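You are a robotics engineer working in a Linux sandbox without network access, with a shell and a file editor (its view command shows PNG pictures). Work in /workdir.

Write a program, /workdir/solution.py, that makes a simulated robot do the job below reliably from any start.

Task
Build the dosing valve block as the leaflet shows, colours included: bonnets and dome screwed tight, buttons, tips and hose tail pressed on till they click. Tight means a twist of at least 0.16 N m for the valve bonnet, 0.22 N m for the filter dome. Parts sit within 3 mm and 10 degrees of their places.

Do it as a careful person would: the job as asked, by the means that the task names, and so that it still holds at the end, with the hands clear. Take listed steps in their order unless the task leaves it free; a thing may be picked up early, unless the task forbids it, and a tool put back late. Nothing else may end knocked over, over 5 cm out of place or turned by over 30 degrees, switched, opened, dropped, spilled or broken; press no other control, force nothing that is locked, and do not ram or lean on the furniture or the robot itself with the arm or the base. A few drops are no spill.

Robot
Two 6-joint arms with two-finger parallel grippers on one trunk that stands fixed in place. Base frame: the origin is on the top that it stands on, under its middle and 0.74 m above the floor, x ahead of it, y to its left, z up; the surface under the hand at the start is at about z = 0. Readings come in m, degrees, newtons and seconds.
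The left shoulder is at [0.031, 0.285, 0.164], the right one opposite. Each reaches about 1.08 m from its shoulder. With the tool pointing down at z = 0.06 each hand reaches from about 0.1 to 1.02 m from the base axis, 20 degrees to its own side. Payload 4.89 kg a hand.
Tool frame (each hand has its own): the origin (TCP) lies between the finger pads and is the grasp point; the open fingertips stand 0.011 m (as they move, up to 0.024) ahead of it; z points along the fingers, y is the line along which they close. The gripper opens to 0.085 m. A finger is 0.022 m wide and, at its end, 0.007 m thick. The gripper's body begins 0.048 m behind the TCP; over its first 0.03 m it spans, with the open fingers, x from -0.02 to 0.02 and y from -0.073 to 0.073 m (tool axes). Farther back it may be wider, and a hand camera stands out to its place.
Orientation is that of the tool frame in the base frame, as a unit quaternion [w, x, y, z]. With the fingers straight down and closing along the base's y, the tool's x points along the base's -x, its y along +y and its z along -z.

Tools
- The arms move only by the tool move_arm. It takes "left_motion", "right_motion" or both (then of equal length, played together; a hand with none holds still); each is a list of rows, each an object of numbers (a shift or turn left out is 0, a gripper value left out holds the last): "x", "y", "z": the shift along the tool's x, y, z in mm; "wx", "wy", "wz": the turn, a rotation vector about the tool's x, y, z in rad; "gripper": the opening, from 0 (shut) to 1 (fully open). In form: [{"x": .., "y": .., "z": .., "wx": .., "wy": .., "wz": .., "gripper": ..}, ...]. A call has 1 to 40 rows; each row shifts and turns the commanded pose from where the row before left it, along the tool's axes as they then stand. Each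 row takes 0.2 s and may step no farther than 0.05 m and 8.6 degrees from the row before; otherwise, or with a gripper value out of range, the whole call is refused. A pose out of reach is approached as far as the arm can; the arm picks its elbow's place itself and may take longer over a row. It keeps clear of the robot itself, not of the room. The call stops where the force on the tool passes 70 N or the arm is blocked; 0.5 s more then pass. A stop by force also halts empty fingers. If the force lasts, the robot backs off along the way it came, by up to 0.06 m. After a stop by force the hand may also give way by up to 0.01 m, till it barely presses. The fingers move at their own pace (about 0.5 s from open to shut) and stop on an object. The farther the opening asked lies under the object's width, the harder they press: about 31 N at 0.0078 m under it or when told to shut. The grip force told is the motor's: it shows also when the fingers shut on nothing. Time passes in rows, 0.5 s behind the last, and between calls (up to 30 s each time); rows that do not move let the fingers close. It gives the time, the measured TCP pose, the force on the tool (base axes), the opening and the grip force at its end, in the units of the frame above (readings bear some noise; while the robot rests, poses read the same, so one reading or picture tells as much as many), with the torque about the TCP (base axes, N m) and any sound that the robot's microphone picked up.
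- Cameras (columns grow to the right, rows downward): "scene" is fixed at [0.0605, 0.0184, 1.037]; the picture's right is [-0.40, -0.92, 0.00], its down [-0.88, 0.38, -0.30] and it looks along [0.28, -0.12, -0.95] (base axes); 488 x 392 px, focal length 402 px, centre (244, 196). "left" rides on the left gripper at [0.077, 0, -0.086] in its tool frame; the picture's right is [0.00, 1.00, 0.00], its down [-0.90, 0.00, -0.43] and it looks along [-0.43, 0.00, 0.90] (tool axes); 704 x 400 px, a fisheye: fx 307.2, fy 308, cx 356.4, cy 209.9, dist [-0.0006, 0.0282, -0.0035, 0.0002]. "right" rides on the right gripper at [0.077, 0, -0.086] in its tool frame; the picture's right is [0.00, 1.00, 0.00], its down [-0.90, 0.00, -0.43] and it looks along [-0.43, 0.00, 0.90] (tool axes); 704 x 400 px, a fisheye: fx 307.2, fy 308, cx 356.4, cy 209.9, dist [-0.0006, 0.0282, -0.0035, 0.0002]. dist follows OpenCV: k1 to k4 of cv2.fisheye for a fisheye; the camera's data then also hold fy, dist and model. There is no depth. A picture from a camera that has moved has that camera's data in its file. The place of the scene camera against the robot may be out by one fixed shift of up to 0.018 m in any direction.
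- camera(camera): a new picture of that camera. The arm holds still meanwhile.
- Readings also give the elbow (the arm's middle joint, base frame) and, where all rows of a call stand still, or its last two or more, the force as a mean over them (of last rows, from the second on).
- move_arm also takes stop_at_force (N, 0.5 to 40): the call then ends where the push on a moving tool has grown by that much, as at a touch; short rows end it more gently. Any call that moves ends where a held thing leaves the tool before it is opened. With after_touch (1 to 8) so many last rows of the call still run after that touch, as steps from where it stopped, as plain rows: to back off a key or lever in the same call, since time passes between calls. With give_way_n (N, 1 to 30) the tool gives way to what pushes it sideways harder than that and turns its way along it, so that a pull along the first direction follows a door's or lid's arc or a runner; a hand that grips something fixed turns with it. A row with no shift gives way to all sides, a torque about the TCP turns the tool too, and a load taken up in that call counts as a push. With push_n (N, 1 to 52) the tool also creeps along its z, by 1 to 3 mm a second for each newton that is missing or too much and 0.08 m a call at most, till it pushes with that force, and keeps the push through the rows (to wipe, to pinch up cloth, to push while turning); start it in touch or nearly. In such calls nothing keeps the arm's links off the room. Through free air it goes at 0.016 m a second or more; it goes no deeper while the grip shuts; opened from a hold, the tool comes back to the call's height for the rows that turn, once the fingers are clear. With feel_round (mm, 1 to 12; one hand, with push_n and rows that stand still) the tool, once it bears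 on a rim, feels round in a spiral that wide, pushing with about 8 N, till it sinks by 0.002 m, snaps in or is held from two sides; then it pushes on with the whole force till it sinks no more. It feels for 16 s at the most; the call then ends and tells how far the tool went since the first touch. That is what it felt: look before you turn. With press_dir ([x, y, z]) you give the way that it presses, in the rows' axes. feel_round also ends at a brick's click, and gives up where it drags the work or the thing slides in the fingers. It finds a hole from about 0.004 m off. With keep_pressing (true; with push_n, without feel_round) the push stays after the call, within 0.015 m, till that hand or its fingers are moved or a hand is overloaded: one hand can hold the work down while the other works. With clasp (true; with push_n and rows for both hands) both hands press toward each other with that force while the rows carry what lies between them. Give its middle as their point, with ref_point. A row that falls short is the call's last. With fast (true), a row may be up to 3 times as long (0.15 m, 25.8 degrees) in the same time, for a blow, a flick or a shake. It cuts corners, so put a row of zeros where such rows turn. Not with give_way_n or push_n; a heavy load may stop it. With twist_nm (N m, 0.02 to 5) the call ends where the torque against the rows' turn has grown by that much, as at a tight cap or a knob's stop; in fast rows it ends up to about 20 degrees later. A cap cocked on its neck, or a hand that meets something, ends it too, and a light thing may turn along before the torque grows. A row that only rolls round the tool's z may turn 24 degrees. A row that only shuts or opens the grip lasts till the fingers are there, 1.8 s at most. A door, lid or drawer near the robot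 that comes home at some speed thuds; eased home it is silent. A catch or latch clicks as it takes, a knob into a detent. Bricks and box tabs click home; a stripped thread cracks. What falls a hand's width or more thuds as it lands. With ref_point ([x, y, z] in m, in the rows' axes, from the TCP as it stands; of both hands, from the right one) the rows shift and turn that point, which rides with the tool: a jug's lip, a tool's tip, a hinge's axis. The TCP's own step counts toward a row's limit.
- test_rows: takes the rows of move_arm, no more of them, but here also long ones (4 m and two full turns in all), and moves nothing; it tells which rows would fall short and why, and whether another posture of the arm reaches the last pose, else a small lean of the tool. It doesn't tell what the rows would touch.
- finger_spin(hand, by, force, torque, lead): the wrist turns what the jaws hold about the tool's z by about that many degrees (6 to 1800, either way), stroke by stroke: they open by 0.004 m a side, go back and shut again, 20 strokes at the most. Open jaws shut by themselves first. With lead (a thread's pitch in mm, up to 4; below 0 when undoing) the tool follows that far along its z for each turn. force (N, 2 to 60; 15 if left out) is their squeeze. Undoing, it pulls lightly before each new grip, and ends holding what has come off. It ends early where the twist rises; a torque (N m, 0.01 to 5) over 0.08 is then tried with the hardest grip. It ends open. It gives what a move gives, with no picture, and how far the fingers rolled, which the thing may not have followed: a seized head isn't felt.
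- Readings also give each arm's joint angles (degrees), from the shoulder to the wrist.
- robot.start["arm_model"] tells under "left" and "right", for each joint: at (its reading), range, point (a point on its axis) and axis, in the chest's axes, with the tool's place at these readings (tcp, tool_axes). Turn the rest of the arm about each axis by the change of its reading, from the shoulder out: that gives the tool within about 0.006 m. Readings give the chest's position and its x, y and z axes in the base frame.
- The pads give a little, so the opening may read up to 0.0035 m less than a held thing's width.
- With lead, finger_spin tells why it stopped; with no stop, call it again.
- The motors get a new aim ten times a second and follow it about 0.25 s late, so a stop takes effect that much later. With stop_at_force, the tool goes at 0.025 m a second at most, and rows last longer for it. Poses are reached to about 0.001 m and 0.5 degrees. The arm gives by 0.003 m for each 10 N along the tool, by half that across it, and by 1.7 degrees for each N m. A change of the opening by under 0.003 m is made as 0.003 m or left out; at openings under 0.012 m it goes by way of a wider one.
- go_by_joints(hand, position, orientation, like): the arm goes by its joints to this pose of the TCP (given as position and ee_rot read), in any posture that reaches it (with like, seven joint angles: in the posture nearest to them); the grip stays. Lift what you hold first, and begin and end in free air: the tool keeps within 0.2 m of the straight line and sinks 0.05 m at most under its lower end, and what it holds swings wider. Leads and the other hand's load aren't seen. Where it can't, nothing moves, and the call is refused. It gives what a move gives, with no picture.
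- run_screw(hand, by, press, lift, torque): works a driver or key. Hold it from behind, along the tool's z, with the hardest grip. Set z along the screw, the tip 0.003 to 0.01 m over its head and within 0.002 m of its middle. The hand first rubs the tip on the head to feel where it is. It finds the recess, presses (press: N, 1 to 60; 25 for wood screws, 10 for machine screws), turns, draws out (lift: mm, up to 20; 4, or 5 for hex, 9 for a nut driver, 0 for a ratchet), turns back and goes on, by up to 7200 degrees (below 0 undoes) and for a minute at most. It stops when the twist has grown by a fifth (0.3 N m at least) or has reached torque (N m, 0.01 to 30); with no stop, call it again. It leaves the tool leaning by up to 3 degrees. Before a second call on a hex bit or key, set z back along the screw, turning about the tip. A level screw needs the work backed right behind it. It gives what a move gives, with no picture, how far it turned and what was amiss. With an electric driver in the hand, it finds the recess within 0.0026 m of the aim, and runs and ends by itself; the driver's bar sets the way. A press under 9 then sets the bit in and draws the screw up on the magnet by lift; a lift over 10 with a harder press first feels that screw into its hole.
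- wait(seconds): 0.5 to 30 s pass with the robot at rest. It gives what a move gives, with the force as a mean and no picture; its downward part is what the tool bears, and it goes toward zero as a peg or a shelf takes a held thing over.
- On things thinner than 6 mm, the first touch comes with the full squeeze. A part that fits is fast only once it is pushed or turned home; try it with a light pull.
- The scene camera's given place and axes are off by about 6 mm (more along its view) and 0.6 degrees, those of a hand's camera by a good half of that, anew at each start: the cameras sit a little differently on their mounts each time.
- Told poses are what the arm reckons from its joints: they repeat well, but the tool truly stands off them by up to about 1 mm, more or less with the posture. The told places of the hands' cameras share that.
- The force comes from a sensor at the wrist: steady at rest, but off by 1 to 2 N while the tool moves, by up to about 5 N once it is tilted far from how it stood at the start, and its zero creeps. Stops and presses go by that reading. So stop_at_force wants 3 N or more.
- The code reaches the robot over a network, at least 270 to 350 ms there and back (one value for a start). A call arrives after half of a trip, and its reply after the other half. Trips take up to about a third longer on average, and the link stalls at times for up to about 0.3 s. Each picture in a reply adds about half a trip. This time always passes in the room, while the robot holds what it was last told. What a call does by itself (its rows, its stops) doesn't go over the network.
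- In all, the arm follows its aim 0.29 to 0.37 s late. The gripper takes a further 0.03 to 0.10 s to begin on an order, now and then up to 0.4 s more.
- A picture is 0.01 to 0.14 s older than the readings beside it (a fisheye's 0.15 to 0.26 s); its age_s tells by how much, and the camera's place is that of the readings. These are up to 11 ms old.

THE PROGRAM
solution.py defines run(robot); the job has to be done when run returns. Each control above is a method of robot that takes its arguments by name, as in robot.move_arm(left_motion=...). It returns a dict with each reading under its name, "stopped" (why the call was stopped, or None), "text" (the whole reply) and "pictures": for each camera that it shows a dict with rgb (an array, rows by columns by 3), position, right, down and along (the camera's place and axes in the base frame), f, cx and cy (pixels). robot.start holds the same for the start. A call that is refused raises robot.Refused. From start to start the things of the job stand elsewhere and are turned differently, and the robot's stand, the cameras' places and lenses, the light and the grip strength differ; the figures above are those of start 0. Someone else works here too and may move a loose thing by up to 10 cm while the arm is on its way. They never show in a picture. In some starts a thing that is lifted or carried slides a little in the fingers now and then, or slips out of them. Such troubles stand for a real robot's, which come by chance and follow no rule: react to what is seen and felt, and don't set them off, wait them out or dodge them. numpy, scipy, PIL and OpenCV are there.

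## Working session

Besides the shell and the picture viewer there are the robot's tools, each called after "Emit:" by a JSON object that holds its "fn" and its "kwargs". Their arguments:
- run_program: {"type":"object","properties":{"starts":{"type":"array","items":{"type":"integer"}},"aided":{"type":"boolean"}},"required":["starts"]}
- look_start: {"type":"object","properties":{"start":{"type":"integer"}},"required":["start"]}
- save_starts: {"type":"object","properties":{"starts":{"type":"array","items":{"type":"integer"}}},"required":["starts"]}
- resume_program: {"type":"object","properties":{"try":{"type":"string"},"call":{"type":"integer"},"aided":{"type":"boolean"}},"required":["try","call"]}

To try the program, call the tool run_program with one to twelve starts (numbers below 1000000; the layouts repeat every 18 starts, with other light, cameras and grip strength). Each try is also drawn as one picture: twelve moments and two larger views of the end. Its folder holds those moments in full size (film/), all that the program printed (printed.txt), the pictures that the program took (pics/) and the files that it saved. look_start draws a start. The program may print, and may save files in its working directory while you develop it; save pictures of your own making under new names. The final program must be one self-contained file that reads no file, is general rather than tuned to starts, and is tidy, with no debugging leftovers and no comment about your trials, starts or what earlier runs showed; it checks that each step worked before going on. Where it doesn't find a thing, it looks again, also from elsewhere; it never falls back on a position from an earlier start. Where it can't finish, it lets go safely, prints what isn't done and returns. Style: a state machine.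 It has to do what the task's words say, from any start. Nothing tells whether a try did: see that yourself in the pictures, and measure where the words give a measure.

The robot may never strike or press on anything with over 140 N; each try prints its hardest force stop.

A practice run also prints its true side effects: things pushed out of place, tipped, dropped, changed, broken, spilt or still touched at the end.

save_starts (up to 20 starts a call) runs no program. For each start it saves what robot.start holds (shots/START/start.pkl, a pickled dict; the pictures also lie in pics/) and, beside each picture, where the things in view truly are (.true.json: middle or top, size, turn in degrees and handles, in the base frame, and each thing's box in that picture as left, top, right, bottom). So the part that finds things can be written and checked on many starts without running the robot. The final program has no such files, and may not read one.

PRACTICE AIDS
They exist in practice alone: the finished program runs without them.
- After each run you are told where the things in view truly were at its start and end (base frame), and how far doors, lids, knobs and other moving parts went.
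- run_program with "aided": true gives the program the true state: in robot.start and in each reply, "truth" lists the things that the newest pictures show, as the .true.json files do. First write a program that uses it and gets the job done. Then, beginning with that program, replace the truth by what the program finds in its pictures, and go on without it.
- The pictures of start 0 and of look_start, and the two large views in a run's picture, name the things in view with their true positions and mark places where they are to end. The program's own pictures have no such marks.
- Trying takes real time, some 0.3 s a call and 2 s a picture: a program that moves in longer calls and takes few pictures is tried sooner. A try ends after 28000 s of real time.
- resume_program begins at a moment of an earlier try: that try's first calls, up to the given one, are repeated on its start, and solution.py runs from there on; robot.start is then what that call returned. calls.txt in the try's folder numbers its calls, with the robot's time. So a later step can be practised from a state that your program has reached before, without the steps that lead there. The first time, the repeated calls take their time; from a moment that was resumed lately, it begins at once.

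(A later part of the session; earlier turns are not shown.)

```bash
cd /workdir && wc -l src/*.py && cat src/j_job.py
```

```text
  136 src/a_geometry.py
  178 src/b_robot.py
  146 src/c_camera.py
  144 src/d_shapes.py
   51 src/e_parts.py
  246 src/f_block.py
  195 src/g_finding.py
   70 src/h_steps.py
  275 src/i_planning.py
  389 src/j_job.py
 1830 total


# ---------------------------------------------------------------- the job

# Poses (x, y on the arm's own side, z, tilt) from which an arm sees its half of the table.
SWEEP = [(450, 330, 210, -12), (380, 330, 200, 10), (290, 330, 190, 28),
         (290, 110, 190, 28), (380, 110, 200, 10), (450, 110, 210, -12)]
SWEEP_SHIFTS = [(0, 0, 0), (-20, 70, 10), (0, -70, 20)]
# Poses (x, y, z from the block's origin, heading, tilt) from which a camera is calibrated.
CALIBRATION = [(35, 0, 87, 0, -20), (-10, 0, 77, 0, 0), (-65, 0, 67, 0, 25), (-35, 35, 67, -80, 45), (-35, -35, 67, 80, 45)]
PATIENCE = 14           # setbacks in one step


class Job:
    """The state machine. Each state is a method that returns the next one; None ends the job.

    survey > choose > (inspect) > plan > approach > pick > carry > aim > insert > (screw, press) > check > choose ...
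    A part that can't be fitted as it lies goes from aim to set_down and is taken anew;
    one that isn't where it was goes to search, and one that can't be taken to shove.
    """

    def __init__(self, robot):
        self.arms = [Arm(robot, "right"), Arm(robot, "left")]
        self.arm = self.arms[0]     # the one at work; the other is parked
        self.bench = None
        self.progress = 0           # how many steps are done
        self.tries = Counter()      # of this step, by kind
        self.loose = []             # the parts on the bench, but for the one that is worked on
        self.mirages = []           # matches that a closer look didn't bear out
        self.part = self.grasp = self.last_seen = None

    def run(self):
        state = self.survey
        while state:
            state = state()

    # ------------------------------------------------------------ what the states share

    @property
    def step(self):
        return STEPS[self.progress]

    @property
    def fitted(self):
        return [step.thing(self.bench.block, step.home) for step in STEPS[:self.progress]]

    @property
    def holding(self):
        return self.grasp is not None and self.grasp.hold.bears_out(self.arm.gap)

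    @property
    def held(self):
        return self.grasp.held.carried_by(self.arm)

    @property
    def foot(self):
        """The height of the held part's foot over the block's top."""
        return self.held.at(0)[2] - self.bench.block.origin[2]

    def planner(self, *more):
        things = self.loose + self.fitted + [thing for thing in more if thing]
        return Planner(self.bench, self.arms, things, shake=6.0 * self.tries["setback"])

    def finder(self, views, *more):
        return Finder(self.bench, views, [thing for thing in (*self.loose, *self.fitted, *more) if thing.score > LIKELY])

    def setback(self, state):
        self.tries["setback"] += 1
        return state if self.tries["setback"] < PATIENCE else self.finish

    def travel(self, goal, gap=FULL_GAP):
        """Takes the empty hand to a pose by a free way; tells whether it got there."""
        stops = self.planner(self.part).route(self.arm, goal, max(gap, self.arm.gap))
        return bool(stops) and self.arm.move(*stops, gap=gap)

    def park(self):
        arm = self.arm
        if not arm.parked and not (self.bench and self.travel(arm.rest, arm.gap)):
            arm.move(arm.pose.at_height(max(250, arm.pose.p[2])), arm.rest)

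    def use(self, arm):
        if arm is not self.arm:
            self.park()
            self.arm = arm

    def use_arm_near(self, point):
        if self.arm.side * (point[1] + 30) < -150:
            self.use(next(arm for arm in self.arms if arm is not self.arm))

    def look_at(self, thing, directions):
        """Pictures of a thing from about the given directions."""
        views = []
        for direction in directions:
            poses = islice(self.planner(self.part).viewpoints(self.arm, thing, direction), 3)
            if any(self.travel(pose) for pose in poses):
                views.append(self.arm.look())
        return views

    def sweep(self):
        """Pictures of the whole table, from other places each time."""
        shift, views = SWEEP_SHIFTS[self.tries["sweep"] % len(SWEEP_SHIFTS)], []
        self.tries["sweep"] += 1
        for arm in sorted(self.arms, key=lambda arm: arm is not self.arm):
            self.use(arm)
            for x, y, z, tilt in SWEEP:
                pose = Pose((np.array([x, y, z], float) + shift) * [1, arm.side, 1], 0, tilt)
                if self.travel(pose, 0) if self.bench else arm.move(pose, gap=0):
                    views.append(arm.look())
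        return views

    def calibrate(self, arm, block):
        """Calibrates an arm's camera; gives the block as that arm sees it, or None."""
        self.use(arm)
        poses, views = [Pose(block.point(x, y, z), heading, tilt) for x, y, z, heading, tilt in CALIBRATION], []
        arm.move(arm.pose.at_height(max(210, arm.pose.p[2])), poses[0].at_height(210), gap=FULL_GAP)
        for pose in poses:
            arm.move(pose)
            views.append(arm.look())
        block = calibrate(arm.camera, views, block)
        if block:
            balance_white(arm.camera, views, block)
        arm.adopt()
        arm.move(poses[1], poses[1].at_height(210))
        return block

    def missing(self):
        """How many of each shape are still needed and not known to lie anywhere."""
        return Counter(step.shape for step in STEPS[self.progress:]) - Counter(thing.shape for thing in self.loose)

    def let_go(self):
        self.arm.grip(self.grasp.width + 8)
        self.arm.rise(HOVER + 5)
        self.grasp = None

    # ------------------------------------------------------------ states: finding

    def survey(self):
        """Calibrates both cameras on the block, and maps the bench and the parts."""
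        if self.tries["sweep"] == len(SWEEP_SHIFTS):
            return self.finish
        self.arms[1].move(self.arms[1].rest)
        views = self.sweep()
        rough = find_block(views)
        blocks = {arm: rough and self.calibrate(arm, rough) for arm in reversed(self.arms)}
        if not all(blocks.values()):
            return self.survey
        block = blocks[self.arms[0]]
        for arm in self.arms:
            arm.camera.offset = block.origin - blocks[arm].origin
            arm.adopt()
        for view in views:
            view.update()
        self.bench = Bench(block, find_leaflet([view for view in views if view.eye[0] > 300], block))
        self.bench.find_props(views)
        self.loose = Finder(self.bench, views).survey(self.missing(), [])
        self.tries.clear()
        return self.choose

    def choose(self):
        """Takes up the part for the next step."""
        if self.progress == len(STEPS):
            return self.finish
        candidates = [thing for thing in self.loose if thing.shape is self.step.shape]
        if not candidates:
            return self.search
        self.part = max(candidates, key=lambda thing: min(thing.score, SURE) - thing.lean / 500)
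        self.loose.remove(self.part)
        return self.plan if self.part.score > SURE and self.part.lean < 1 else self.inspect

    def inspect(self):
        """Looks at the part from close by and from several sides."""
        part = self.part
        self.use_arm_near(part.centre)
        front = self.bench.block.heading + 180
        if 25 < part.lean < 155:
            ends = [sign * level(heading_of(part.axis)) for sign in (1, -1)]
            directions = [UP + 0.3 * level(front), *(UP + 1.1 * end for end in ends)]
        else:
            directions = [UP + 0.8 * level(front + turn) for turn in (-50, 50)]
        self.part = self.finder(self.look_at(part, directions)).examine(part.shape, part.centre, 22)
        if self.part and self.part.score > LIKELY and not any(map(self.part.overlaps, self.fitted)):
            self.loose = [thing for thing in self.loose if not (thing.overlaps(self.part) and thing.score < self.part.score)]
            return self.plan
        self.part, self.last_seen = None, part.centre
        self.mirages.append(replace(part, score=0))
        return self.setback(self.choose)

    def search(self):
        """Looks for the missing parts: around where one was last, and then all over."""
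        self.part = None
        if self.last_seen is not None:
            area = Thing(AREA, np.append(self.last_seen[:2], self.bench.ground(self.last_seen) + 10), UP)
            self.last_seen = None
            self.use_arm_near(area.centre)
            views = self.look_at(area, [UP + 0.5 * level(heading) for heading in (100, 180, -100)])
            mirages = [thing for thing in self.mirages if thing.shape.paint in GREYS and self.tries["mirage"]]
            self.tries["mirage"] += 1
            found = self.finder(views).survey(self.missing(), self.loose + self.fitted + mirages)
            self.loose += [thing for thing in found if thing.score > LIKELY]
            return self.choose
        if self.tries["sweep"] == len(SWEEP_SHIFTS):
            return self.finish
        views, self.loose = self.sweep(), []
        self.loose = self.finder(views).survey(self.missing(), self.fitted)
        return self.choose

    # ------------------------------------------------------------ states: taking

    def plan(self):
        self.grasp = self.planner().plan(self.part, self.step)
        return self.approach if self.grasp else self.setback(self.shove)

    def shove(self):
        """Pushes a part that the jaws can't get round into the open."""
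        for arm, start, end in islice(self.planner().shoves(self.part), 3):
            self.use(arm)
            if self.travel(start.shifted(HOVER * UP), 0):
                if arm.feel(start):
                    arm.feel(end, step=3)
                self.part = replace(self.part, centre=self.part.centre + (arm.p - start.p) * [0.75, 0.75, 0])
                arm.rise(HOVER)
                break
        return self.inspect

    def approach(self):
        """Brings the open jaws over the part, and makes sure that it is still there."""
        grasp, self.grasp = self.grasp, None
        self.use(grasp.arm)
        if not self.travel(grasp.pose.shifted(HOVER * UP), grasp.opening):
            return self.setback(self.plan)
        seen = self.finder([self.arm.look()]).follow(self.part)
        if seen.score < LIKELY:
            return self.setback(self.inspect)
        shift, turn = seen.centre - self.part.centre, angle_between(seen.axis, self.part.axis)
        self.part = seen
        if np.linalg.norm(shift) > 3 or turn > 6:
            return self.setback(self.plan)
        self.grasp = replace(grasp, pose=grasp.pose.shifted(shift * [1, 1, 0]))
        return self.pick

    def pick(self):
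        arm, grasp = self.arm, self.grasp
        arm.feel(grasp.pose.shifted(30 * UP), grasp.pose)
        if arm.p[2] < grasp.pose.p[2] + 2.5:
            arm.grip(grasp.hold.squeeze)
        if not self.holding:
            self.arm.grip(grasp.opening)
            self.arm.rise(HOVER)
            self.grasp = None
            return self.setback(self.inspect)
        held = self.part.held_at(arm)
        held.centre[1] = -grasp.hold.beside
        held.axis = unit(held.axis * ([0, 1, 0] if grasp.by_the_ends else [1, 0, 1]))
        grasp.held, self.part = held, None
        arm.rise(HOVER)
        return self.carry

    def carry(self):
        """Takes the part to over its place, or to over the spot where it is to be set down."""
        grasp, step = self.grasp, self.step
        if not self.holding:
            return self.lost
        goal = grasp.goal.shifted((CLEAR if grasp.staged else CLEAR + step.rim - step.caught) * UP)
        stops = self.planner().route(self.arm, goal, grasp.width, grasp.held)
        arrived = bool(stops) and self.arm.move(*stops, step=30)
        if not self.holding:
            return self.lost
        return self.aim if arrived else self.setback(self.put_aside)

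    def lost(self):
        """The part has left the jaws."""
        self.last_seen, self.grasp = self.held.centre, None
        self.arm.rise(20)
        return self.setback(self.search)

    def put_aside(self):
        """Finds a spot on the mat for a held part that can't be fitted as it is held."""
        grasp, planner = replace(self.grasp, pose=self.arm.pose), self.planner()
        for upright in (True, False):
            if not upright or grasp.rights and grasp.held.shape.name not in TOPPLING:
                for goal, _ in planner.ways_down(grasp, upright):
                    self.grasp = replace(grasp, goal=goal, staged=True)
                    return self.carry
        return self.finish

    def set_down(self):
        arm, grasp = self.arm, self.grasp
        spot = grasp.held.carried_by(grasp.goal)
        tilt = grasp.slant if spot.lean < 45 else grasp.goal.tilt
        axis = Pose(spot.centre, grasp.goal.heading, tilt).R @ grasp.held.axis
        self.part = resting(spot.shape, np.append(spot.centre[:2], self.bench.ground(spot.centre)), axis)
        pose = grasp.pose_for(self.part.centre, grasp.goal.heading, tilt)
        arm.feel(pose.shifted(5 * UP)) and arm.feel(pose.shifted(-6 * UP), force=3.5, step=1.5)
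        self.let_go()
        return self.inspect

    # ------------------------------------------------------------ states: fitting

    def aim(self):
        """Sees how the part sits in the jaws, and where the block is from here."""
        arm, grasp = self.arm, self.grasp
        view = arm.look()
        seen = Finder(self.bench, [view]).in_hand(self.held, arm.R)
        if seen.score > DOUBTFUL:
            grasp.held = seen.held_at(arm)
        if grasp.staged:
            return self.set_down
        self.bench.block = self.finder([view], replace(self.held, score=1)).block_now()
        return self.insert if grasp.rights else self.setback(self.put_aside)

    def insert(self):
        """Lowers the part into its place until it bears there."""
        arm, grasp, step = self.arm, self.grasp, self.step

        def at(foot):
            return grasp.pose_for(step.thing(self.bench.block, foot).centre, grasp.goal.heading, grasp.slant)

        arm.clicks = 0
        arm.feel(at(step.rim + 12), at(step.rim + 4)) and arm.feel(at(step.home - 2), step=2.5)
        if self.holding and self.foot > step.caught + 1:
            arm.push(9, feel_round=3)
        if self.holding and self.foot > step.caught + 1:
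            arm.move(at(step.rim + CLEAR), step=10)
            self.tries["insert"] += 1
            return self.setback(self.aim if self.tries["insert"] % 3 else self.put_aside)
        if self.holding and step.push and not arm.clicks:
            arm.feel(arm.pose.shifted(-(self.foot - step.home + step.push / 2) * UP), force=step.push, step=1.2)
        if step.torque and self.holding:
            return self.screw
        self.let_go()
        return self.press if step.clicks and not arm.clicks else self.check

    def screw(self):
        """Takes the cap anew, with the hand right over its thread, and turns it until it is tight."""
        arm, step, hold = self.arm, self.step, self.grasp.hold
        height = self.foot + hold.height - hold.depth + fingertip(hold.width)
        arm.grip(hold.width + 10)
        arm.feel(Pose(self.bench.block.point(step.x, step.y, height), arm.pose.heading))
        arm.grip(0)
        arm.push(8)
        for _ in range(4):
            arm.spin(1500, step.torque, THREAD_LEAD)
            if arm.stopped:
                break
        self.tries["tight"] = "torque asked for" in arm.stopped
        self.let_go()
        return self.check

    def press(self):
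        """Presses the part home from above with shut fingers."""
        arm, step = self.arm, self.step
        top = Pose(self.bench.block.point(step.x, step.y, step.home + step.shape.height + fingertip(0)))
        self.part = step.thing(self.bench.block, step.caught)
        if self.travel(top.shifted(25 * UP), 0):
            arm.feel(top.shifted(-3 * UP), step=2.5)
            arm.push(30 if step.clicks else 12)
            arm.rise(30)
        self.tries["press"] += 1
        return self.check

    def check(self):
        """Looks whether the part sits where it should."""
        step, block = self.step, self.bench.block
        self.part = step.thing(block, step.home)
        finder = self.finder(self.look_at(self.part, [UP - 1.1 * block.R[:, 0]]))
        seen = finder.slid(self.part, np.outer(np.arange(-2, step.rim - step.home + 2, 0.5), UP))
        seen = finder.refine(seen, [0.3, 0.6, 3, 3, 3, 0.01])
        log("    CHECK", step, np.round(seen.centre - self.part.centre, 1), "lean %.1f s%.2f snug %.2f" % (seen.lean, seen.score, finder.snugness(seen)), self.arm.clicks, self.tries["tight"])
        high = seen.centre[2] - self.part.centre[2]
        fastened = self.arm.clicks if step.clicks else self.tries["tight"] if step.torque else True
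        if True:
            self.progress += 1
            self.part = None
            self.tries.clear()
            return self.choose
        return self.finish

    def finish(self):
        """Lets go of what is held, parks the arms and tells what isn't done."""
        if self.holding:
            self.arm.feel(self.arm.pose.at_height(self.bench.table))
            self.let_go()
        self.park()
        if self.progress < len(STEPS):
            print("Not done:", ", ".join(map(str, STEPS[self.progress:])))


def run(robot):
    Job(robot).run()
```

```bash
cd /workdir && cat src/a_geometry.py src/b_robot.py
```

```text
"""Builds the dosing valve block of the leaflet with a two-armed robot.

Lengths are in millimetres and angles in degrees unless a name says otherwise.
The hand cameras are calibrated on the block and on the fingers, every part is
found by matching its turned outline to the pictures, and a state machine
(class Job) picks, checks, fits and fastens the parts in the leaflet's order.
"""
import heapq
from collections import Counter
from dataclasses import dataclass, replace
from functools import lru_cache
from itertools import islice, product

import cv2
import numpy as np
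from scipy import ndimage

UP = np.array([0.0, 0.0, 1.0])


# ---------------------------------------------------------------- geometry

def unit(v):
    v = np.asarray(v, float)
    return v / (np.linalg.norm(v, axis=-1, keepdims=True) + 1e-12)


def rotation(vector_deg):
    return cv2.Rodrigues(np.radians(np.asarray(vector_deg, float)))[0]


def rotation_vector(matrix):
    return np.degrees(cv2.Rodrigues(matrix)[0].ravel())


def about_z(angle):
    c, s = np.cos(np.radians(angle)), np.sin(np.radians(angle))
    return np.array([[c, -s, 0], [s, c, 0], [0, 0, 1]])


def about_y(angle):
    c, s = np.cos(np.radians(angle)), np.sin(np.radians(angle))
    return np.array([[c, 0, s], [0, 1, 0], [-s, 0, c]])


def level(heading):
    """The horizontal unit vector with this heading."""
    return about_z(heading)[:, 0]


def heading_of(v):
    return float(np.degrees(np.arctan2(v[1], v[0])))


def wrap(angle):
    return (angle + 180) % 360 - 180


def angle_between(a, b):
    return float(np.degrees(np.arccos(np.clip(unit(a) @ unit(b), -1, 1))))


def frame_along(axis):
    """A rotation whose z is the given axis."""
    z = unit(axis)
    x = np.eye(3)[np.argmin(np.abs(z))]
    x = unit(x - z * (x @ z))
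    return np.column_stack([x, np.cross(z, x), z])


def from_quaternion(q):
    w, x, y, z = unit(q)
    skew = np.array([[0, -z, y], [z, 0, -x], [-y, x, 0]])
    return np.eye(3) + 2 * w * skew + 2 * skew @ skew


@dataclass(frozen=True)
class Pose:
    """A tool pose whose closing axis is level.

    At heading 0 and tilt 0 the fingers point down and the camera looks ahead;
    a positive tilt raises the camera and leans the hand toward its heading.
    """
    p: np.ndarray
    heading: float = 0.0
    tilt: float = 0.0

    @property
    def R(self):
        return about_z(self.heading) @ np.diag([-1.0, 1.0, -1.0]) @ about_y(self.tilt)

    def shifted(self, shift):
        return replace(self, p=self.p + shift)

    def at_height(self, z):
        return replace(self, p=np.array([self.p[0], self.p[1], z]))

    def toward(self, other, share):
        return Pose(self.p + share * (other.p - self.p),
                    self.heading + share * (other.heading - self.heading),
                    self.tilt + share * (other.tilt - self.tilt))


@dataclass
class Box:
    centre: np.ndarray
    R: np.ndarray
    half: np.ndarray

    def distance(self, points):
        over = np.abs((points - self.centre) @ self.R) - self.half
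        return np.linalg.norm(np.maximum(over, 0), axis=-1) + np.minimum(over.max(axis=-1), 0)


@dataclass
class Post:
    """An upright cylinder that reaches down to the table."""
    top: np.ndarray
    radius: float

    def distance(self, points):
        d = points - self.top
        return corner_distance(np.hypot(d[..., 0], d[..., 1]) - self.radius, d[..., 2])


def corner_distance(a, b):
    """The distance from a corner, given those from its two faces; negative inside."""
    return np.hypot(np.maximum(a, 0), np.maximum(b, 0)) + np.minimum(np.maximum(a, b), 0)


def ray_hits_box(origin, rays, low, high):
    """Which of the segments origin .. origin + ray cross an axis-parallel box."""
    rays = np.where(np.abs(rays) < 1e-9, 1e-9, rays)
    a, b = (np.asarray(low) - origin) / rays, (np.asarray(high) - origin) / rays
    enter, leave = np.minimum(a, b).max(axis=-1), np.maximum(a, b).min(axis=-1)
    return (enter < np.minimum(leave, 1)) & (leave > 0)


# ---------------------------------------------------------------- the robot

FULL_GAP = 85.0
SHOULDER = np.array([60.0, -420.0, 164.0])      # the right one; the left is its mirror image
UPPER_ARM, FOREARM, SIDESTEP, WRIST, HAND = 425.0, 392.0, 133.5, 100.0, 242.0
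ROW_STEP, ROW_TURN = 45.0, 7.8


def fingertip(gap):
    """How far the fingertips stand ahead of the TCP at this opening."""
    return float(np.sqrt(57.0 ** 2 - (gap / 2 - 5.8) ** 2) - 32.9)


def arm_balls(side, pose):
    """Balls (x, y, z, radius) that cover an arm at a tool pose; None if it can't get there."""
    mirror = np.array([1.0, -side, 1.0])
    x, _, z = pose.R.T * mirror
    cuff = pose.p * mirror - HAND * z
    offset = cuff - SHOULDER
    span = np.hypot(offset[0], offset[1])
    if span < SIDESTEP + 35:
        return None
    pan = heading_of(offset) - np.degrees(np.arcsin(SIDESTEP / span))
    out, across = level(pan), level(pan + 90)
    link = unit(np.cross(z, across))
    knuckle = cuff - WRIST * link
    ahead, rise = (knuckle - SHOULDER) @ out, knuckle[2] - SHOULDER[2]
    bend = np.arccos(np.clip((ahead ** 2 + rise ** 2 - UPPER_ARM ** 2 - FOREARM ** 2)
                             / (2 * UPPER_ARM * FOREARM), -1, 1))
    lift = np.arctan2(rise, ahead) + np.arctan2(FOREARM * np.sin(bend), UPPER_ARM + FOREARM * np.cos(bend))
    flex = 90 + np.degrees(bend - lift + np.arctan2(link[2], link @ out))
    roll = pan + side * pose.heading
    roll += wrap(np.degrees(np.arctan2(-x @ np.cross(z, link), -x @ link)) - roll)
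    if not (18 < np.degrees(bend) < 160 and -55 < flex < 262 and abs(roll) < 168
            and abs(z @ across) < 0.94 and -75 < pan < 110):
        return None
    elbow = SHOULDER + UPPER_ARM * (np.cos(lift) * out + np.sin(lift) * UP)
    joint = knuckle - 127 * across
    limbs = [(cuff + 15 * link, knuckle - 15 * link, 50, 4), (knuckle, joint - 15 * across, 50, 4),
             (joint, elbow, 50, 8), (elbow + 138 * across, (elbow + SHOULDER) / 2 + 138 * across, 62, 5)]
    return np.vstack([np.column_stack([np.linspace(a, b, n) * mirror, np.full(n, r)])
                      for a, b, r, n in limbs])


def lattice(xs, ys, zs, radius):
    grid = np.stack(np.meshgrid(xs, ys, zs, [radius]), axis=-1)
    return grid.reshape(-1, 4).astype(float)


HAND_BODY = np.vstack([
    lattice([-12, 0, 12], [-18, 0, 18], [-57], 9),
    lattice([-10, 10], [-56, -36, -12, 12, 36, 56], [-68, -86], 13),
    lattice([0], [0], [-112, -135], 42),
    lattice([0], [0], [-160, -185, -210, -242], 45),
    lattice([-46], [-18, 0, 18], [-102, -120], 14),
    lattice([52, 70], [0], [-102], 14),
    lattice([77, 90], [-7, 7], [-92, -106], 12)])


@lru_cache(maxsize=200)
def finger_balls(gap):
    """Balls that cover both fingers, in the tool frame."""
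    g, t = gap / 2, fingertip(gap)
    one = np.vstack([
        lattice([-11, 11], [g, g + 7], [t], 0),
        lattice([-9, -4.5, 0, 4.5, 9], [g + 2, g + 5.5], [t - 2], 2),
        lattice([-8, -3, 3, 8], [g + 3, g + 11], t - np.array([7, 12, 18, 24, 30]), 3.2),
        lattice([-8, 0, 8], [g + 8, g + 21], [t - 38, t - 47], 7),
        lattice([-8, 8], [0.6 * g + 36], [t - 62], 10)])
    return np.vstack([one, one * [1, -1, 1, 1]])


def carried(balls, pose):
    """Tool-frame balls in the base frame."""
    return np.column_stack([balls[:, :3] @ pose.R.T + pose.p, balls[:, 3]])


def eased(start, end, step=ROW_STEP):
    """Poses from start to end, close enough for one row each and slowing toward the end."""
    turn = np.hypot(end.heading - start.heading, end.tilt - start.tilt)
    rows = max(np.linalg.norm(end.p - start.p) / step, turn / ROW_TURN)
    if rows < 1e-4:
        return []
    n = int(np.ceil(rows))
    return [start.toward(end, k / n) for k in [*range(1, n), n - 0.4, n - 0.1, n]]


class Arm:
    """Moves one arm, and keeps track of the pose that its motors aim at."""

    def __init__(self, robot, name):
        self.robot, self.name = robot, name
        self.side = 1 if name == "left" else -1
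        self.rest = Pose(np.array([480.0, 500 * self.side, 360]), 25 * self.side)
        self.clicks = 0
        self.read(robot.start)
        self.camera = Camera(robot.start["pictures"][name], self.told_p, self.R)
        self.adopt()

    def read(self, reply):
        def value(key):
            return np.array(reply[f"{self.name}_{key}"], float)
        self.told_p, self.R = 1000 * value("position"), from_quaternion(value("ee_rot"))
        self.gap, self.pan = 1000 * float(value("finger_gap")), float(value("joint angles")[0])
        self.stopped, self.text = reply.get("stopped") or "", reply.get("text", "")
        self.clicks += any(sound in self.text.partition("heard")[2] for sound in ("snap", "click"))

    @property
    def p(self):
        return self.told_p + self.camera.offset

    @property
    def parked(self):
        return bool(np.linalg.norm(self.pose.p - self.rest.p) < 20)

    def adopt(self):
        """Takes the measured pose as the aim, after the robot has steered by itself."""
        self.aim_p, self.aim_R = self.p, self.R
        heading = wrap(heading_of(self.R[:, 1]) - 90 + self.side * self.pan) - self.side * self.pan
        lean = -self.R[:, 2]
        self.pose = Pose(self.p, heading, float(np.degrees(np.arctan2(lean @ level(heading), lean[2]))))

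    def rows_to(self, poses, gap):
        rows = []
        for pose in poses:
            shift = self.aim_R.T @ (pose.p - self.aim_p)
            turn = np.radians(rotation_vector(self.aim_R.T @ pose.R))
            rows.append(dict(zip(("x", "y", "z", "wx", "wy", "wz"), map(float, [*shift, *turn]))))
            self.aim_p, self.aim_R, self.pose = pose.p, pose.R, pose
        if gap is not None:
            rows[0]["gripper"] = float(np.clip(gap / FULL_GAP, 0, 1))
        return rows

    def play(self, rows, **options):
        self.read(self.robot.move_arm(**{f"{self.name}_motion": rows}, **options))

    def move(self, *stops, gap=None, step=ROW_STEP, **options):
        """Goes through the given poses; tells whether it got to the last one."""
        poses = [pose for a, b in zip((self.pose, *stops), stops) for pose in eased(a, b, step)]
        poses = poses or [self.pose]
        if angle_between(self.aim_R[:, 1], self.pose.R[:, 1]) > 0.7:
            poses.insert(0, self.pose)
        for first in range(0, len(poses), 40):
            self.play(self.rows_to(poses[first:first + 40], gap), **options)
            miss, twist = self.p - self.aim_p, rotation_vector(self.aim_R.T @ self.R)
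            if self.stopped or np.linalg.norm(miss) > 8 or np.linalg.norm(twist) > 4:
                self.adopt()
                return False
        if not options:
            self.aim_p = self.aim_p + miss * (0.9 if np.linalg.norm(miss) > 1.2 else 0.5)
            self.aim_R = self.aim_R @ rotation(twist * (0.9 if np.linalg.norm(twist) > 0.7 else 0.4))
        return True

    def feel(self, *stops, force=4.5, step=4.5):
        """Goes through the given poses until the push has grown by this force; tells whether it never did."""
        return self.move(*stops, step=step, stop_at_force=force)

    def rise(self, by):
        return self.move(self.pose.shifted(by * UP), step=15)

    def push(self, force, **options):
        if abs(self.pose.tilt) > 5:
            options["press_dir"] = [float(c) for c in self.R.T @ -UP]
        self.play([{}] * 8, push_n=force, **options)
        self.adopt()

    def spin(self, by, torque, lead):
        self.read(self.robot.finger_spin(hand=self.name, by=by, force=25, torque=torque, lead=lead))
        self.adopt()

    def grip(self, gap):
        self.play([{"gripper": float(np.clip(gap / FULL_GAP, 0, 1))}, {}])

    def look(self):
        picture = self.robot.camera(camera=self.name)["pictures"][self.name]
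        return View(self.camera, picture, self.told_p, self.gap)
```

```bash
cd /workdir && cat src/c_camera.py src/d_shapes.py src/e_parts.py
```

```text
# ---------------------------------------------------------------- pictures

OPPONENTS = np.float32([[1, -0.5, -0.5], [0, 0.866, -0.866], [1 / 3, 1 / 3, 1 / 3]])
# A paint's hue, the tolerance of that hue and the least colour strength.
HUES = {"red": (5, 11, 0.6), "orange": (31, 7, 0.65), "yellow": (53, 8, 0.6), "brass": (50, 9, 0.55),
        "green": (130, 16, 0.33), "teal": (178, 13, 0.33), "blue": (213, 13, 0.45),
        "purple": (279, 20, 0.33), "wood": (36, 16, 0.33)}
# A colourless paint's range of lightness, as a logarithm against the block's grey.
GREYS = {"white": (0.1, 9), "grey": (-0.6, 0.3), "steel": (-1.2, 9), "black": (-9, -0.5), "dark": (-9, -0.4)}


def camera_axes(picture):
    u, _, vt = np.linalg.svd(np.column_stack([picture[key] for key in ("right", "down", "along")]))
    return u @ vt


def ramp(value, zero, one):
    return np.clip((value - zero) / (one - zero), 0, 1)


class Camera:
    """A hand camera: its place on the tool as told and as calibrated, and its colour cast."""

    def __init__(self, picture, tool_p, tool_R):
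        self.told_R = tool_R.T @ camera_axes(picture)
        self.told_p = tool_R.T @ (1000 * np.array(picture["position"]) - tool_p)
        self.error = np.zeros(6)        # a shift and a turn in the tool frame
        self.offset = np.zeros(3)       # how far the arm truly stands off its told poses
        self.white = np.full(3, 4.8)    # the logarithm of what the block's grey reads


class View:
    """One picture of a hand camera, with the pose of the tool that it was taken from."""

    def __init__(self, camera, picture, tool_p, gap):
        self.camera, self.told_p, self.gap = camera, tool_p, gap
        self.tool_R = camera_axes(picture) @ camera.told_R.T
        self.focal = np.array([picture["f"], picture["fy"]])
        self.centre = np.array([picture["cx"], picture["cy"]])
        self.lens = picture["dist"]
        self.rgb = np.asarray(picture["rgb"], np.uint8)
        self.size = np.array(self.rgb.shape[1::-1])
        self.update()

    def update(self):
        """Takes over the camera's newest calibration."""
        camera, self.maps = self.camera, {}
        self.tool_p = self.told_p + camera.offset
        self.eye = self.tool_p + self.tool_R @ (camera.told_p + camera.error[:3])
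        self.R = self.tool_R @ rotation(camera.error[3:]) @ camera.told_R

    def project(self, points):
        local = (points - self.eye) @ self.R
        out = np.hypot(local[..., 0], local[..., 1]) + 1e-9
        angle = np.arctan2(out, local[..., 2])
        square, k = angle * angle, self.lens
        bent = angle * (1 + square * (k[0] + square * (k[1] + square * (k[2] + square * k[3]))))
        return local[..., :2] * (bent / out)[..., None] * self.focal + self.centre

    def sees(self, points):
        """Which points are inside the picture and not behind the gripper."""
        pixels = self.project(points)
        seen = ((pixels > 5) & (pixels < self.size - 6)).all(axis=-1)
        seen &= np.linalg.norm(pixels - self.size / 2, axis=-1) < self.size[0] / 2 - 12
        eye, rays = (self.eye - self.tool_p) @ self.tool_R, (points - self.eye) @ self.tool_R
        g, t = self.gap / 2, fingertip(self.gap)
        for low, high in (([-11, g - 0.3, -60], [11, g + 14, t]),
                          ([-14, g + 2, -90], [14, g + 28, t - 40]),
                          ([-19, 0, -120], [19, 0.5 * g + 52, -46])):
            for flip in ([1, 1, 1], [1, -1, 1]):
                seen &= ~ray_hits_box(eye * flip, rays * flip, low, high)
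        return seen

    def map(self, name):
        """The picture's tones, its edges ("grain") or its likeness to a paint, kept as integers."""
        if name not in self.maps:
            if name == "tone":
                values = cv2.GaussianBlur(np.sqrt(self.rgb + np.float32(8)), (0, 0), 0.7)
            else:
                values = self.grain() if name == "grain" else self.likeness(name)
            self.maps[name] = (1000 * values).astype(np.int16)
        return self.maps[name]

    def read(self, name, pixels):
        flat = np.asarray(pixels, np.float32).reshape(len(pixels), -1, 2)
        values = cv2.remap(self.map(name), flat, None, cv2.INTER_LINEAR)
        return values.reshape(pixels.shape[:-1] + values.shape[2:]) / np.float32(1000)

    def grain(self):
        """The direction of the edges as a vector of the doubled angle, and how clear they are."""
        gx = cv2.Sobel(self.map("tone"), cv2.CV_32F, 1, 0, scale=1 / 8000)
        gy = cv2.Sobel(self.map("tone"), cv2.CV_32F, 0, 1, scale=1 / 8000)
        xx, yy, xy = (gx * gx).sum(axis=2), (gy * gy).sum(axis=2), (gx * gy).sum(axis=2)
        return np.dstack([xx - yy, 2 * xy, xx + yy]) / (xx + yy + 0.17 ** 2)[..., None]

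    def likeness(self, paint):
        logs = np.log(cv2.GaussianBlur(self.rgb, (3, 3), 0.6) + np.float32(8)) - np.float32(self.camera.white)
        warm, green, light = cv2.split(cv2.transform(logs, OPPONENTS))
        strength, hue = cv2.cartToPolar(warm, green, angleInDegrees=True)
        if paint in HUES:
            middle, width, least = HUES[paint]
            return ramp(np.abs(wrap(hue - middle)), 1.6 * width, width) * ramp(strength, 0.7 * least, least)
        darkest, lightest = GREYS[paint]
        like = ramp(light, darkest - 0.3, darkest) * ramp(light, lightest + 0.3, lightest)
        if paint == "steel":
            glitter = np.abs(light - cv2.GaussianBlur(light, (0, 0), 2.5))
            like *= ramp(cv2.GaussianBlur(glitter, (0, 0), 2), 0.04, 0.12)
        return like if paint == "dark" else like * ramp(strength, 0.32, 0.2)

    def support(self, points, tangents, shifts):
        """How well the picture's edges follow an outline (-1 to 1), for each shifted copy of it."""
        dx, dy = unit(self.project(points + 0.1 * tangents) - self.project(points)).T
        grain = self.read("grain", self.project(points + shifts[:, None]))
        return (grain[..., 0] * (dy * dy - dx * dx) - grain[..., 1] * 2 * dx * dy).mean(axis=1)

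    def find_edges(self, points, tangents, reach):
        """Looks across each piece of outline for an edge, up to reach pixels away.

        Gives how far off it lies, whether there is one, and how that distance
        changes as the point moves.
        """
        pixels = self.project(points)
        slopes = np.stack([self.project(points + 0.1 * e) - pixels for e in np.eye(3)], axis=1) / 0.1
        normals = unit(np.einsum("nk,nkc->nc", tangents, slopes))[:, ::-1] * [1, -1]
        steps = np.arange(-reach - 1, reach + 1.01, 0.5)
        tones = self.read("tone", pixels[:, None] + steps[:, None] * normals[:, None])
        contrast = np.linalg.norm(tones[:, 2:] - tones[:, :-2], axis=-1)
        before, here, after, steps = contrast[:, :-2], contrast[:, 1:-1], contrast[:, 2:], steps[2:-2]
        peaks = (here >= before) & (here > after) & (here > 0.12)
        best = np.argmax(peaks * np.sqrt(here) * np.exp(-0.8 * (steps / reach) ** 2), axis=1)
        before, here, after, found = (a[np.arange(len(best)), best] for a in (before, here, after, peaks))
        offsets = steps[best] + 0.25 * np.clip((before - after) / (before - 2 * here + after - 1e-9), -1, 1)
        return offsets, found, np.einsum("nkc,nc->nk", slopes, normals)


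def robust_step(slopes, offsets, scale, spread, strayed):
    """The change of parameters that best explains the offsets, given their prior spread."""
    step = np.zeros(len(spread))
    stiffness = np.diag(1 / np.asarray(spread, float) ** 2)
    for _ in range(5):
        weights = 1 / (1 + ((offsets - slopes @ step) / scale) ** 2)
        step = np.linalg.solve(slopes.T @ (slopes * weights[:, None]) + stiffness,
                               slopes.T @ (weights * offsets) - stiffness @ strayed)
    return step


# ---------------------------------------------------------------- turned shapes

class Shape:
    """A turned part. Its profile runs from the foot's middle round to the top's middle.

    Each row holds a radius, a height and the paint of the stretch that begins there:
    "" where its colour tells nothing, None where its edges tell nothing either.
    par is the share of its outline that a picture usually bears out.
    """

    def __init__(self, name, paint, profile, par=0.7):
        self.name, self.par = name, par
        self.corners = np.array([row[:2] for row in profile], float)
        self.paints = [row[2] for row in profile[:-1]]
        self.radius, self.height = self.corners.max(axis=0)
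        self.paint = paint
        self.sections = np.array([(max(a[0], b[0]), a[1], b[1])
                                  for a, b in zip(self.corners, self.corners[1:]) if b[1] > a[1]]).reshape(-1, 3)
        self.bore, self.reach = self.corners[:, 0].min(), np.hypot(self.radius, self.height / 2)
        self.solid = np.zeros((1000, 400), np.uint8)
        cv2.fillPoly(self.solid, [np.round(10 * self.corners + [0, 100]).astype(np.int32)], 1)
        self.solid = cv2.erode(self.solid, np.ones((5, 5), np.uint8))
        self.looks = {}

    def shows(self, points, eye):
        """Which points of the surface the part doesn't hide itself."""
        walk = points[:, None] + unit(eye - points)[:, None] * np.arange(0.8, 75, 0.8)[:, None]
        out = np.minimum(10 * np.hypot(walk[..., 0], walk[..., 1]), 399).astype(int)
        return ~self.solid[np.clip(10 * walk[..., 2] + 100, 0, 999).astype(int), out].any(axis=1)

    def look(self, eye_out, eye_up):
        """The outline (points, tangents) and the faces (points, paints) seen from the +x side."""
        slant = round(np.degrees(np.arctan2(eye_out, eye_up - self.height / 2)) / 4)
        far = round(6 * np.log(np.hypot(eye_out, eye_up - self.height / 2)))
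        if (slant, far) not in self.looks:
            eye = np.exp(far / 6) * about_y(4 * slant + 0.1)[:, 2] + self.height / 2 * UP
            self.looks[slant, far] = (*self.outline(eye), *self.faces(eye))
        return self.looks[slant, far]

    def outline(self, eye):
        stretches = np.diff(self.corners, axis=0)
        normals = unit(stretches[:, ::-1] * [1, -1])
        spacing = max(1.6, self.radius / 7)
        points, tangents = [], []
        for k, (r, z) in enumerate(self.corners[1:-1], start=1):
            if None in self.paints[k - 1:k + 1]:
                continue
            turn = np.linspace(0, 2 * np.pi, max(int(2 * np.pi * r / spacing), 8), endpoint=False)
            below, above = (n[0] * (eye[0] * np.cos(turn) - r) + n[1] * (eye[2] - z) > 0
                            for n in normals[k - 1:k + 1])
            crease = normals[k - 1] @ normals[k] < 0.5 or self.paints[k - 1] != self.paints[k]
            turn = turn[(below != above) | (below & crease)]
            points.append(round_axis(r, turn, z))
            tangents.append(round_axis(1, turn + np.pi / 2, 0))
        for corner, stretch, normal, paint in zip(self.corners, stretches, normals, self.paints):
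            count = int(np.linalg.norm(stretch) / spacing)
            if normal[0] < 0.05 or not count or paint is None:
                continue
            r, z = (corner + ((np.arange(count) + 0.5) / count)[:, None] * stretch).T
            cosine = (r - normal[1] / normal[0] * (eye[2] - z)) / eye[0]
            r, z, cosine = (a[abs(cosine) < 1] for a in (r, z, cosine))
            for turn in (np.arccos(cosine), -np.arccos(cosine)):
                points.append(round_axis(r, turn, z))
                tangents.append(unit(round_axis(stretch[0], turn, stretch[1])))
        points, tangents = np.vstack(points), np.vstack(tangents)
        shown = self.shows(points, eye)
        return points[shown], tangents[shown]

    def faces(self, eye):
        stretches = np.diff(self.corners, axis=0)
        areas = np.cumsum(np.linalg.norm(stretches, axis=1) * (self.corners[:-1, 0] + self.corners[1:, 0]))
        along = np.interp((np.arange(200) + 0.5) / 200, np.append(0, areas) / areas[-1], np.arange(len(self.corners)))
        k, turn = along.astype(int), 2.39996 * np.arange(200)
        r, z = (self.corners[k] + (along - k)[:, None] * stretches[k]).T
        points = round_axis(r, turn, z)
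        facing = (unit(round_axis(stretches[k, 1], turn, -stretches[k, 0])) * unit(eye - points)).sum(axis=1)
        paints = np.array([paint or "" for paint in self.paints])[k]
        shown = (facing > 0.3) & self.shows(points, eye) & (paints != "")
        return points[shown], paints[shown]


def round_axis(radius, turn, height):
    return np.stack(np.broadcast_arrays(radius * np.cos(turn), radius * np.sin(turn), height + 0.0), axis=-1)


@dataclass(eq=False)
class Thing:
    """A shape at a place: the middle of its length, and the way from its foot to its top."""
    shape: Shape
    centre: np.ndarray
    axis: np.ndarray
    score: float = 0.0

    def at(self, height):
        """The point on the axis at this height over the foot."""
        return self.centre + (height - self.shape.height / 2) * self.axis

    def seen_from(self, eye):
        foot = self.at(0)
        up = (eye - foot) @ self.axis
        out = eye - foot - up * self.axis + 1e-6
        axes = np.array([unit(out), np.cross(self.axis, unit(out)), self.axis])
        edges, tangents, faces, paints = self.shape.look(np.linalg.norm(out), up)
        return foot + edges @ axes, tangents @ axes, foot + faces @ axes, paints

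    @property
    def lean(self):
        return angle_between(self.axis, UP)

    def distance(self, points):
        d = points - self.at(0)
        along = (d @ self.axis)[..., None]
        out = np.sqrt(np.maximum((d * d).sum(axis=-1, keepdims=True) - along ** 2, 0))
        radius, low, high = self.shape.sections.T
        outside = np.maximum(out - radius, self.shape.bore - out if self.shape.bore else -np.inf)
        return corner_distance(outside, np.maximum(low - along, along - high)).min(axis=-1)

    def balls(self):
        heights = np.linspace(0.15, 0.85, 4) * self.shape.height
        return np.array([[*self.at(height), np.hypot(self.shape.radius, heights[0])] for height in heights])

    def held_at(self, pose):
        """This thing in the frame of a tool."""
        return replace(self, centre=(self.centre - pose.p) @ pose.R, axis=self.axis @ pose.R)

    def carried_by(self, pose):
        """This thing of a tool's frame in the base frame."""
        return replace(self, centre=pose.R @ self.centre + pose.p, axis=pose.R @ self.axis)

    def flipped(self):
        return replace(self, axis=-self.axis)

    def sinks_into(self, other):
        core = self.balls()[:, :3]
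        return (other.distance(core) + self.distance(core)).min() < -2 or other.distance(core).min() < 0

    def overlaps(self, other):
        return self.sinks_into(other) or other.sinks_into(self) or np.linalg.norm(self.centre - other.centre) < 8

    def beats(self, other):
        """Whether this is the better of two matches of the same part."""
        return other.shape is self.shape and self.score >= other.score and self.overlaps(other)


def stem(paint):
    return Shape("stem", paint, [
        (0, 0, paint), (2.8, 0, paint), (3.9, 1.6, paint), (3.9, 17, paint), (7, 24, paint), (9.8, 24, paint),
        (9.8, 29, paint), (3.9, 29, paint), (3.9, 70.3, paint), (2.8, 72, paint), (0, 72, None)])


def button(paint):
    return Shape("button", paint, [
        (0, 8, None), (4.5, 8, ""), (4.5, 0, paint), (12.9, 0, paint), (12.9, 11, paint), (9.6, 14.6, paint),
        (0, 15, None)])


def nozzle(paint):
    return Shape("nozzle", paint, [
        (0, 0, paint), (5.8, 0, paint), (7, 2, paint), (7, 17, paint), (10.9, 17, paint), (10.9, 35, paint),
        (3.7, 35, "dark"), (3.7, 25, None), (0, 25, None)])


def tip(paint):
    return Shape("tip", paint, [
        (0, 0, paint), (2.4, 0, paint), (3.3, 1.6, paint), (3.3, 10.2, paint), (6.7, 10.2, paint),
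        (6.7, 21.8, paint), (3.6, 21.8, paint), (2.7, 30, paint), (0, 30, None)], par=0.5)


GASKET = Shape("gasket", "orange", [
    (16.2, 2.5, "orange"), (16.2, 0, "orange"), (21.3, 0, "orange"), (21.3, 5, "orange"),
    (16.2, 5, "orange"), (16.2, 2.5, None)])
SEAT = Shape("seat", "green", [
    (0, 6.5, None), (4.2, 6.5, ""), (4.2, 0, "green"), (10, 0, "green"), (10.9, 1.5, "green"), (10.9, 14, "green"),
    (4.2, 14, ""), (4.2, 7.5, None), (0, 7.5, None)])
FILTER = Shape("filter", "teal", [
    (0, 0, "teal"), (8.7, 0, "teal"), (10, 1.5, "teal"), (10, 6, "grey"), (10, 36, "teal"), (10, 41, "teal"),
    (9.3, 42, "teal"), (0, 42, None)])
SPRING = Shape("spring", "steel", [(0, 0, "steel"), (7.1, 0, "steel"), (7.1, 20, "steel"), (0, 20, None)], par=0.4)
DOME = Shape("dome", "black", [
    (0, 0, ""), (21, 0, "black"), (21, 8, ""), (19.3, 11, ""), (19.3, 56, ""), (0, 56, None)], par=0.55)
BONNET = Shape("bonnet", "white", [
    (0, 40, None), (16, 40, ""), (16, 0, "white"), (19.7, 0, "white"), (19.7, 48.5, ""), (18.7, 52, "white"),
    (4.2, 52, "dark"), (4.2, 44, None), (0, 44, None)])
TAIL = Shape("hose tail", "brass", [
    (0, 0, "brass"), (4.5, 0, "brass"), (5.5, 2, "brass"), (5.5, 11, "brass"), (9.7, 11, "brass"),
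    (9.7, 21, "brass"), (5.8, 21, "brass"), (5.8, 40, "brass"), (5.1, 42, "brass"), (0, 42, None)], par=0.5)
AREA = Shape("area", None, [(0, 0, None), (110, 0, None), (110, 2, None), (0, 2, None)])   # of the table, to be looked at
STEMS = {paint: stem(paint) for paint in ("blue", "red")}
BUTTONS = {paint: button(paint) for paint in ("blue", "red")}
NOZZLES = {paint: nozzle(paint) for paint in ("white", "black")}
TIPS = {paint: tip(paint) for paint in ("yellow", "purple")}
SHAPES = [GASKET, SEAT, FILTER, SPRING, DOME, BONNET, TAIL,
          *STEMS.values(), *BUTTONS.values(), *NOZZLES.values(), *TIPS.values()]
```

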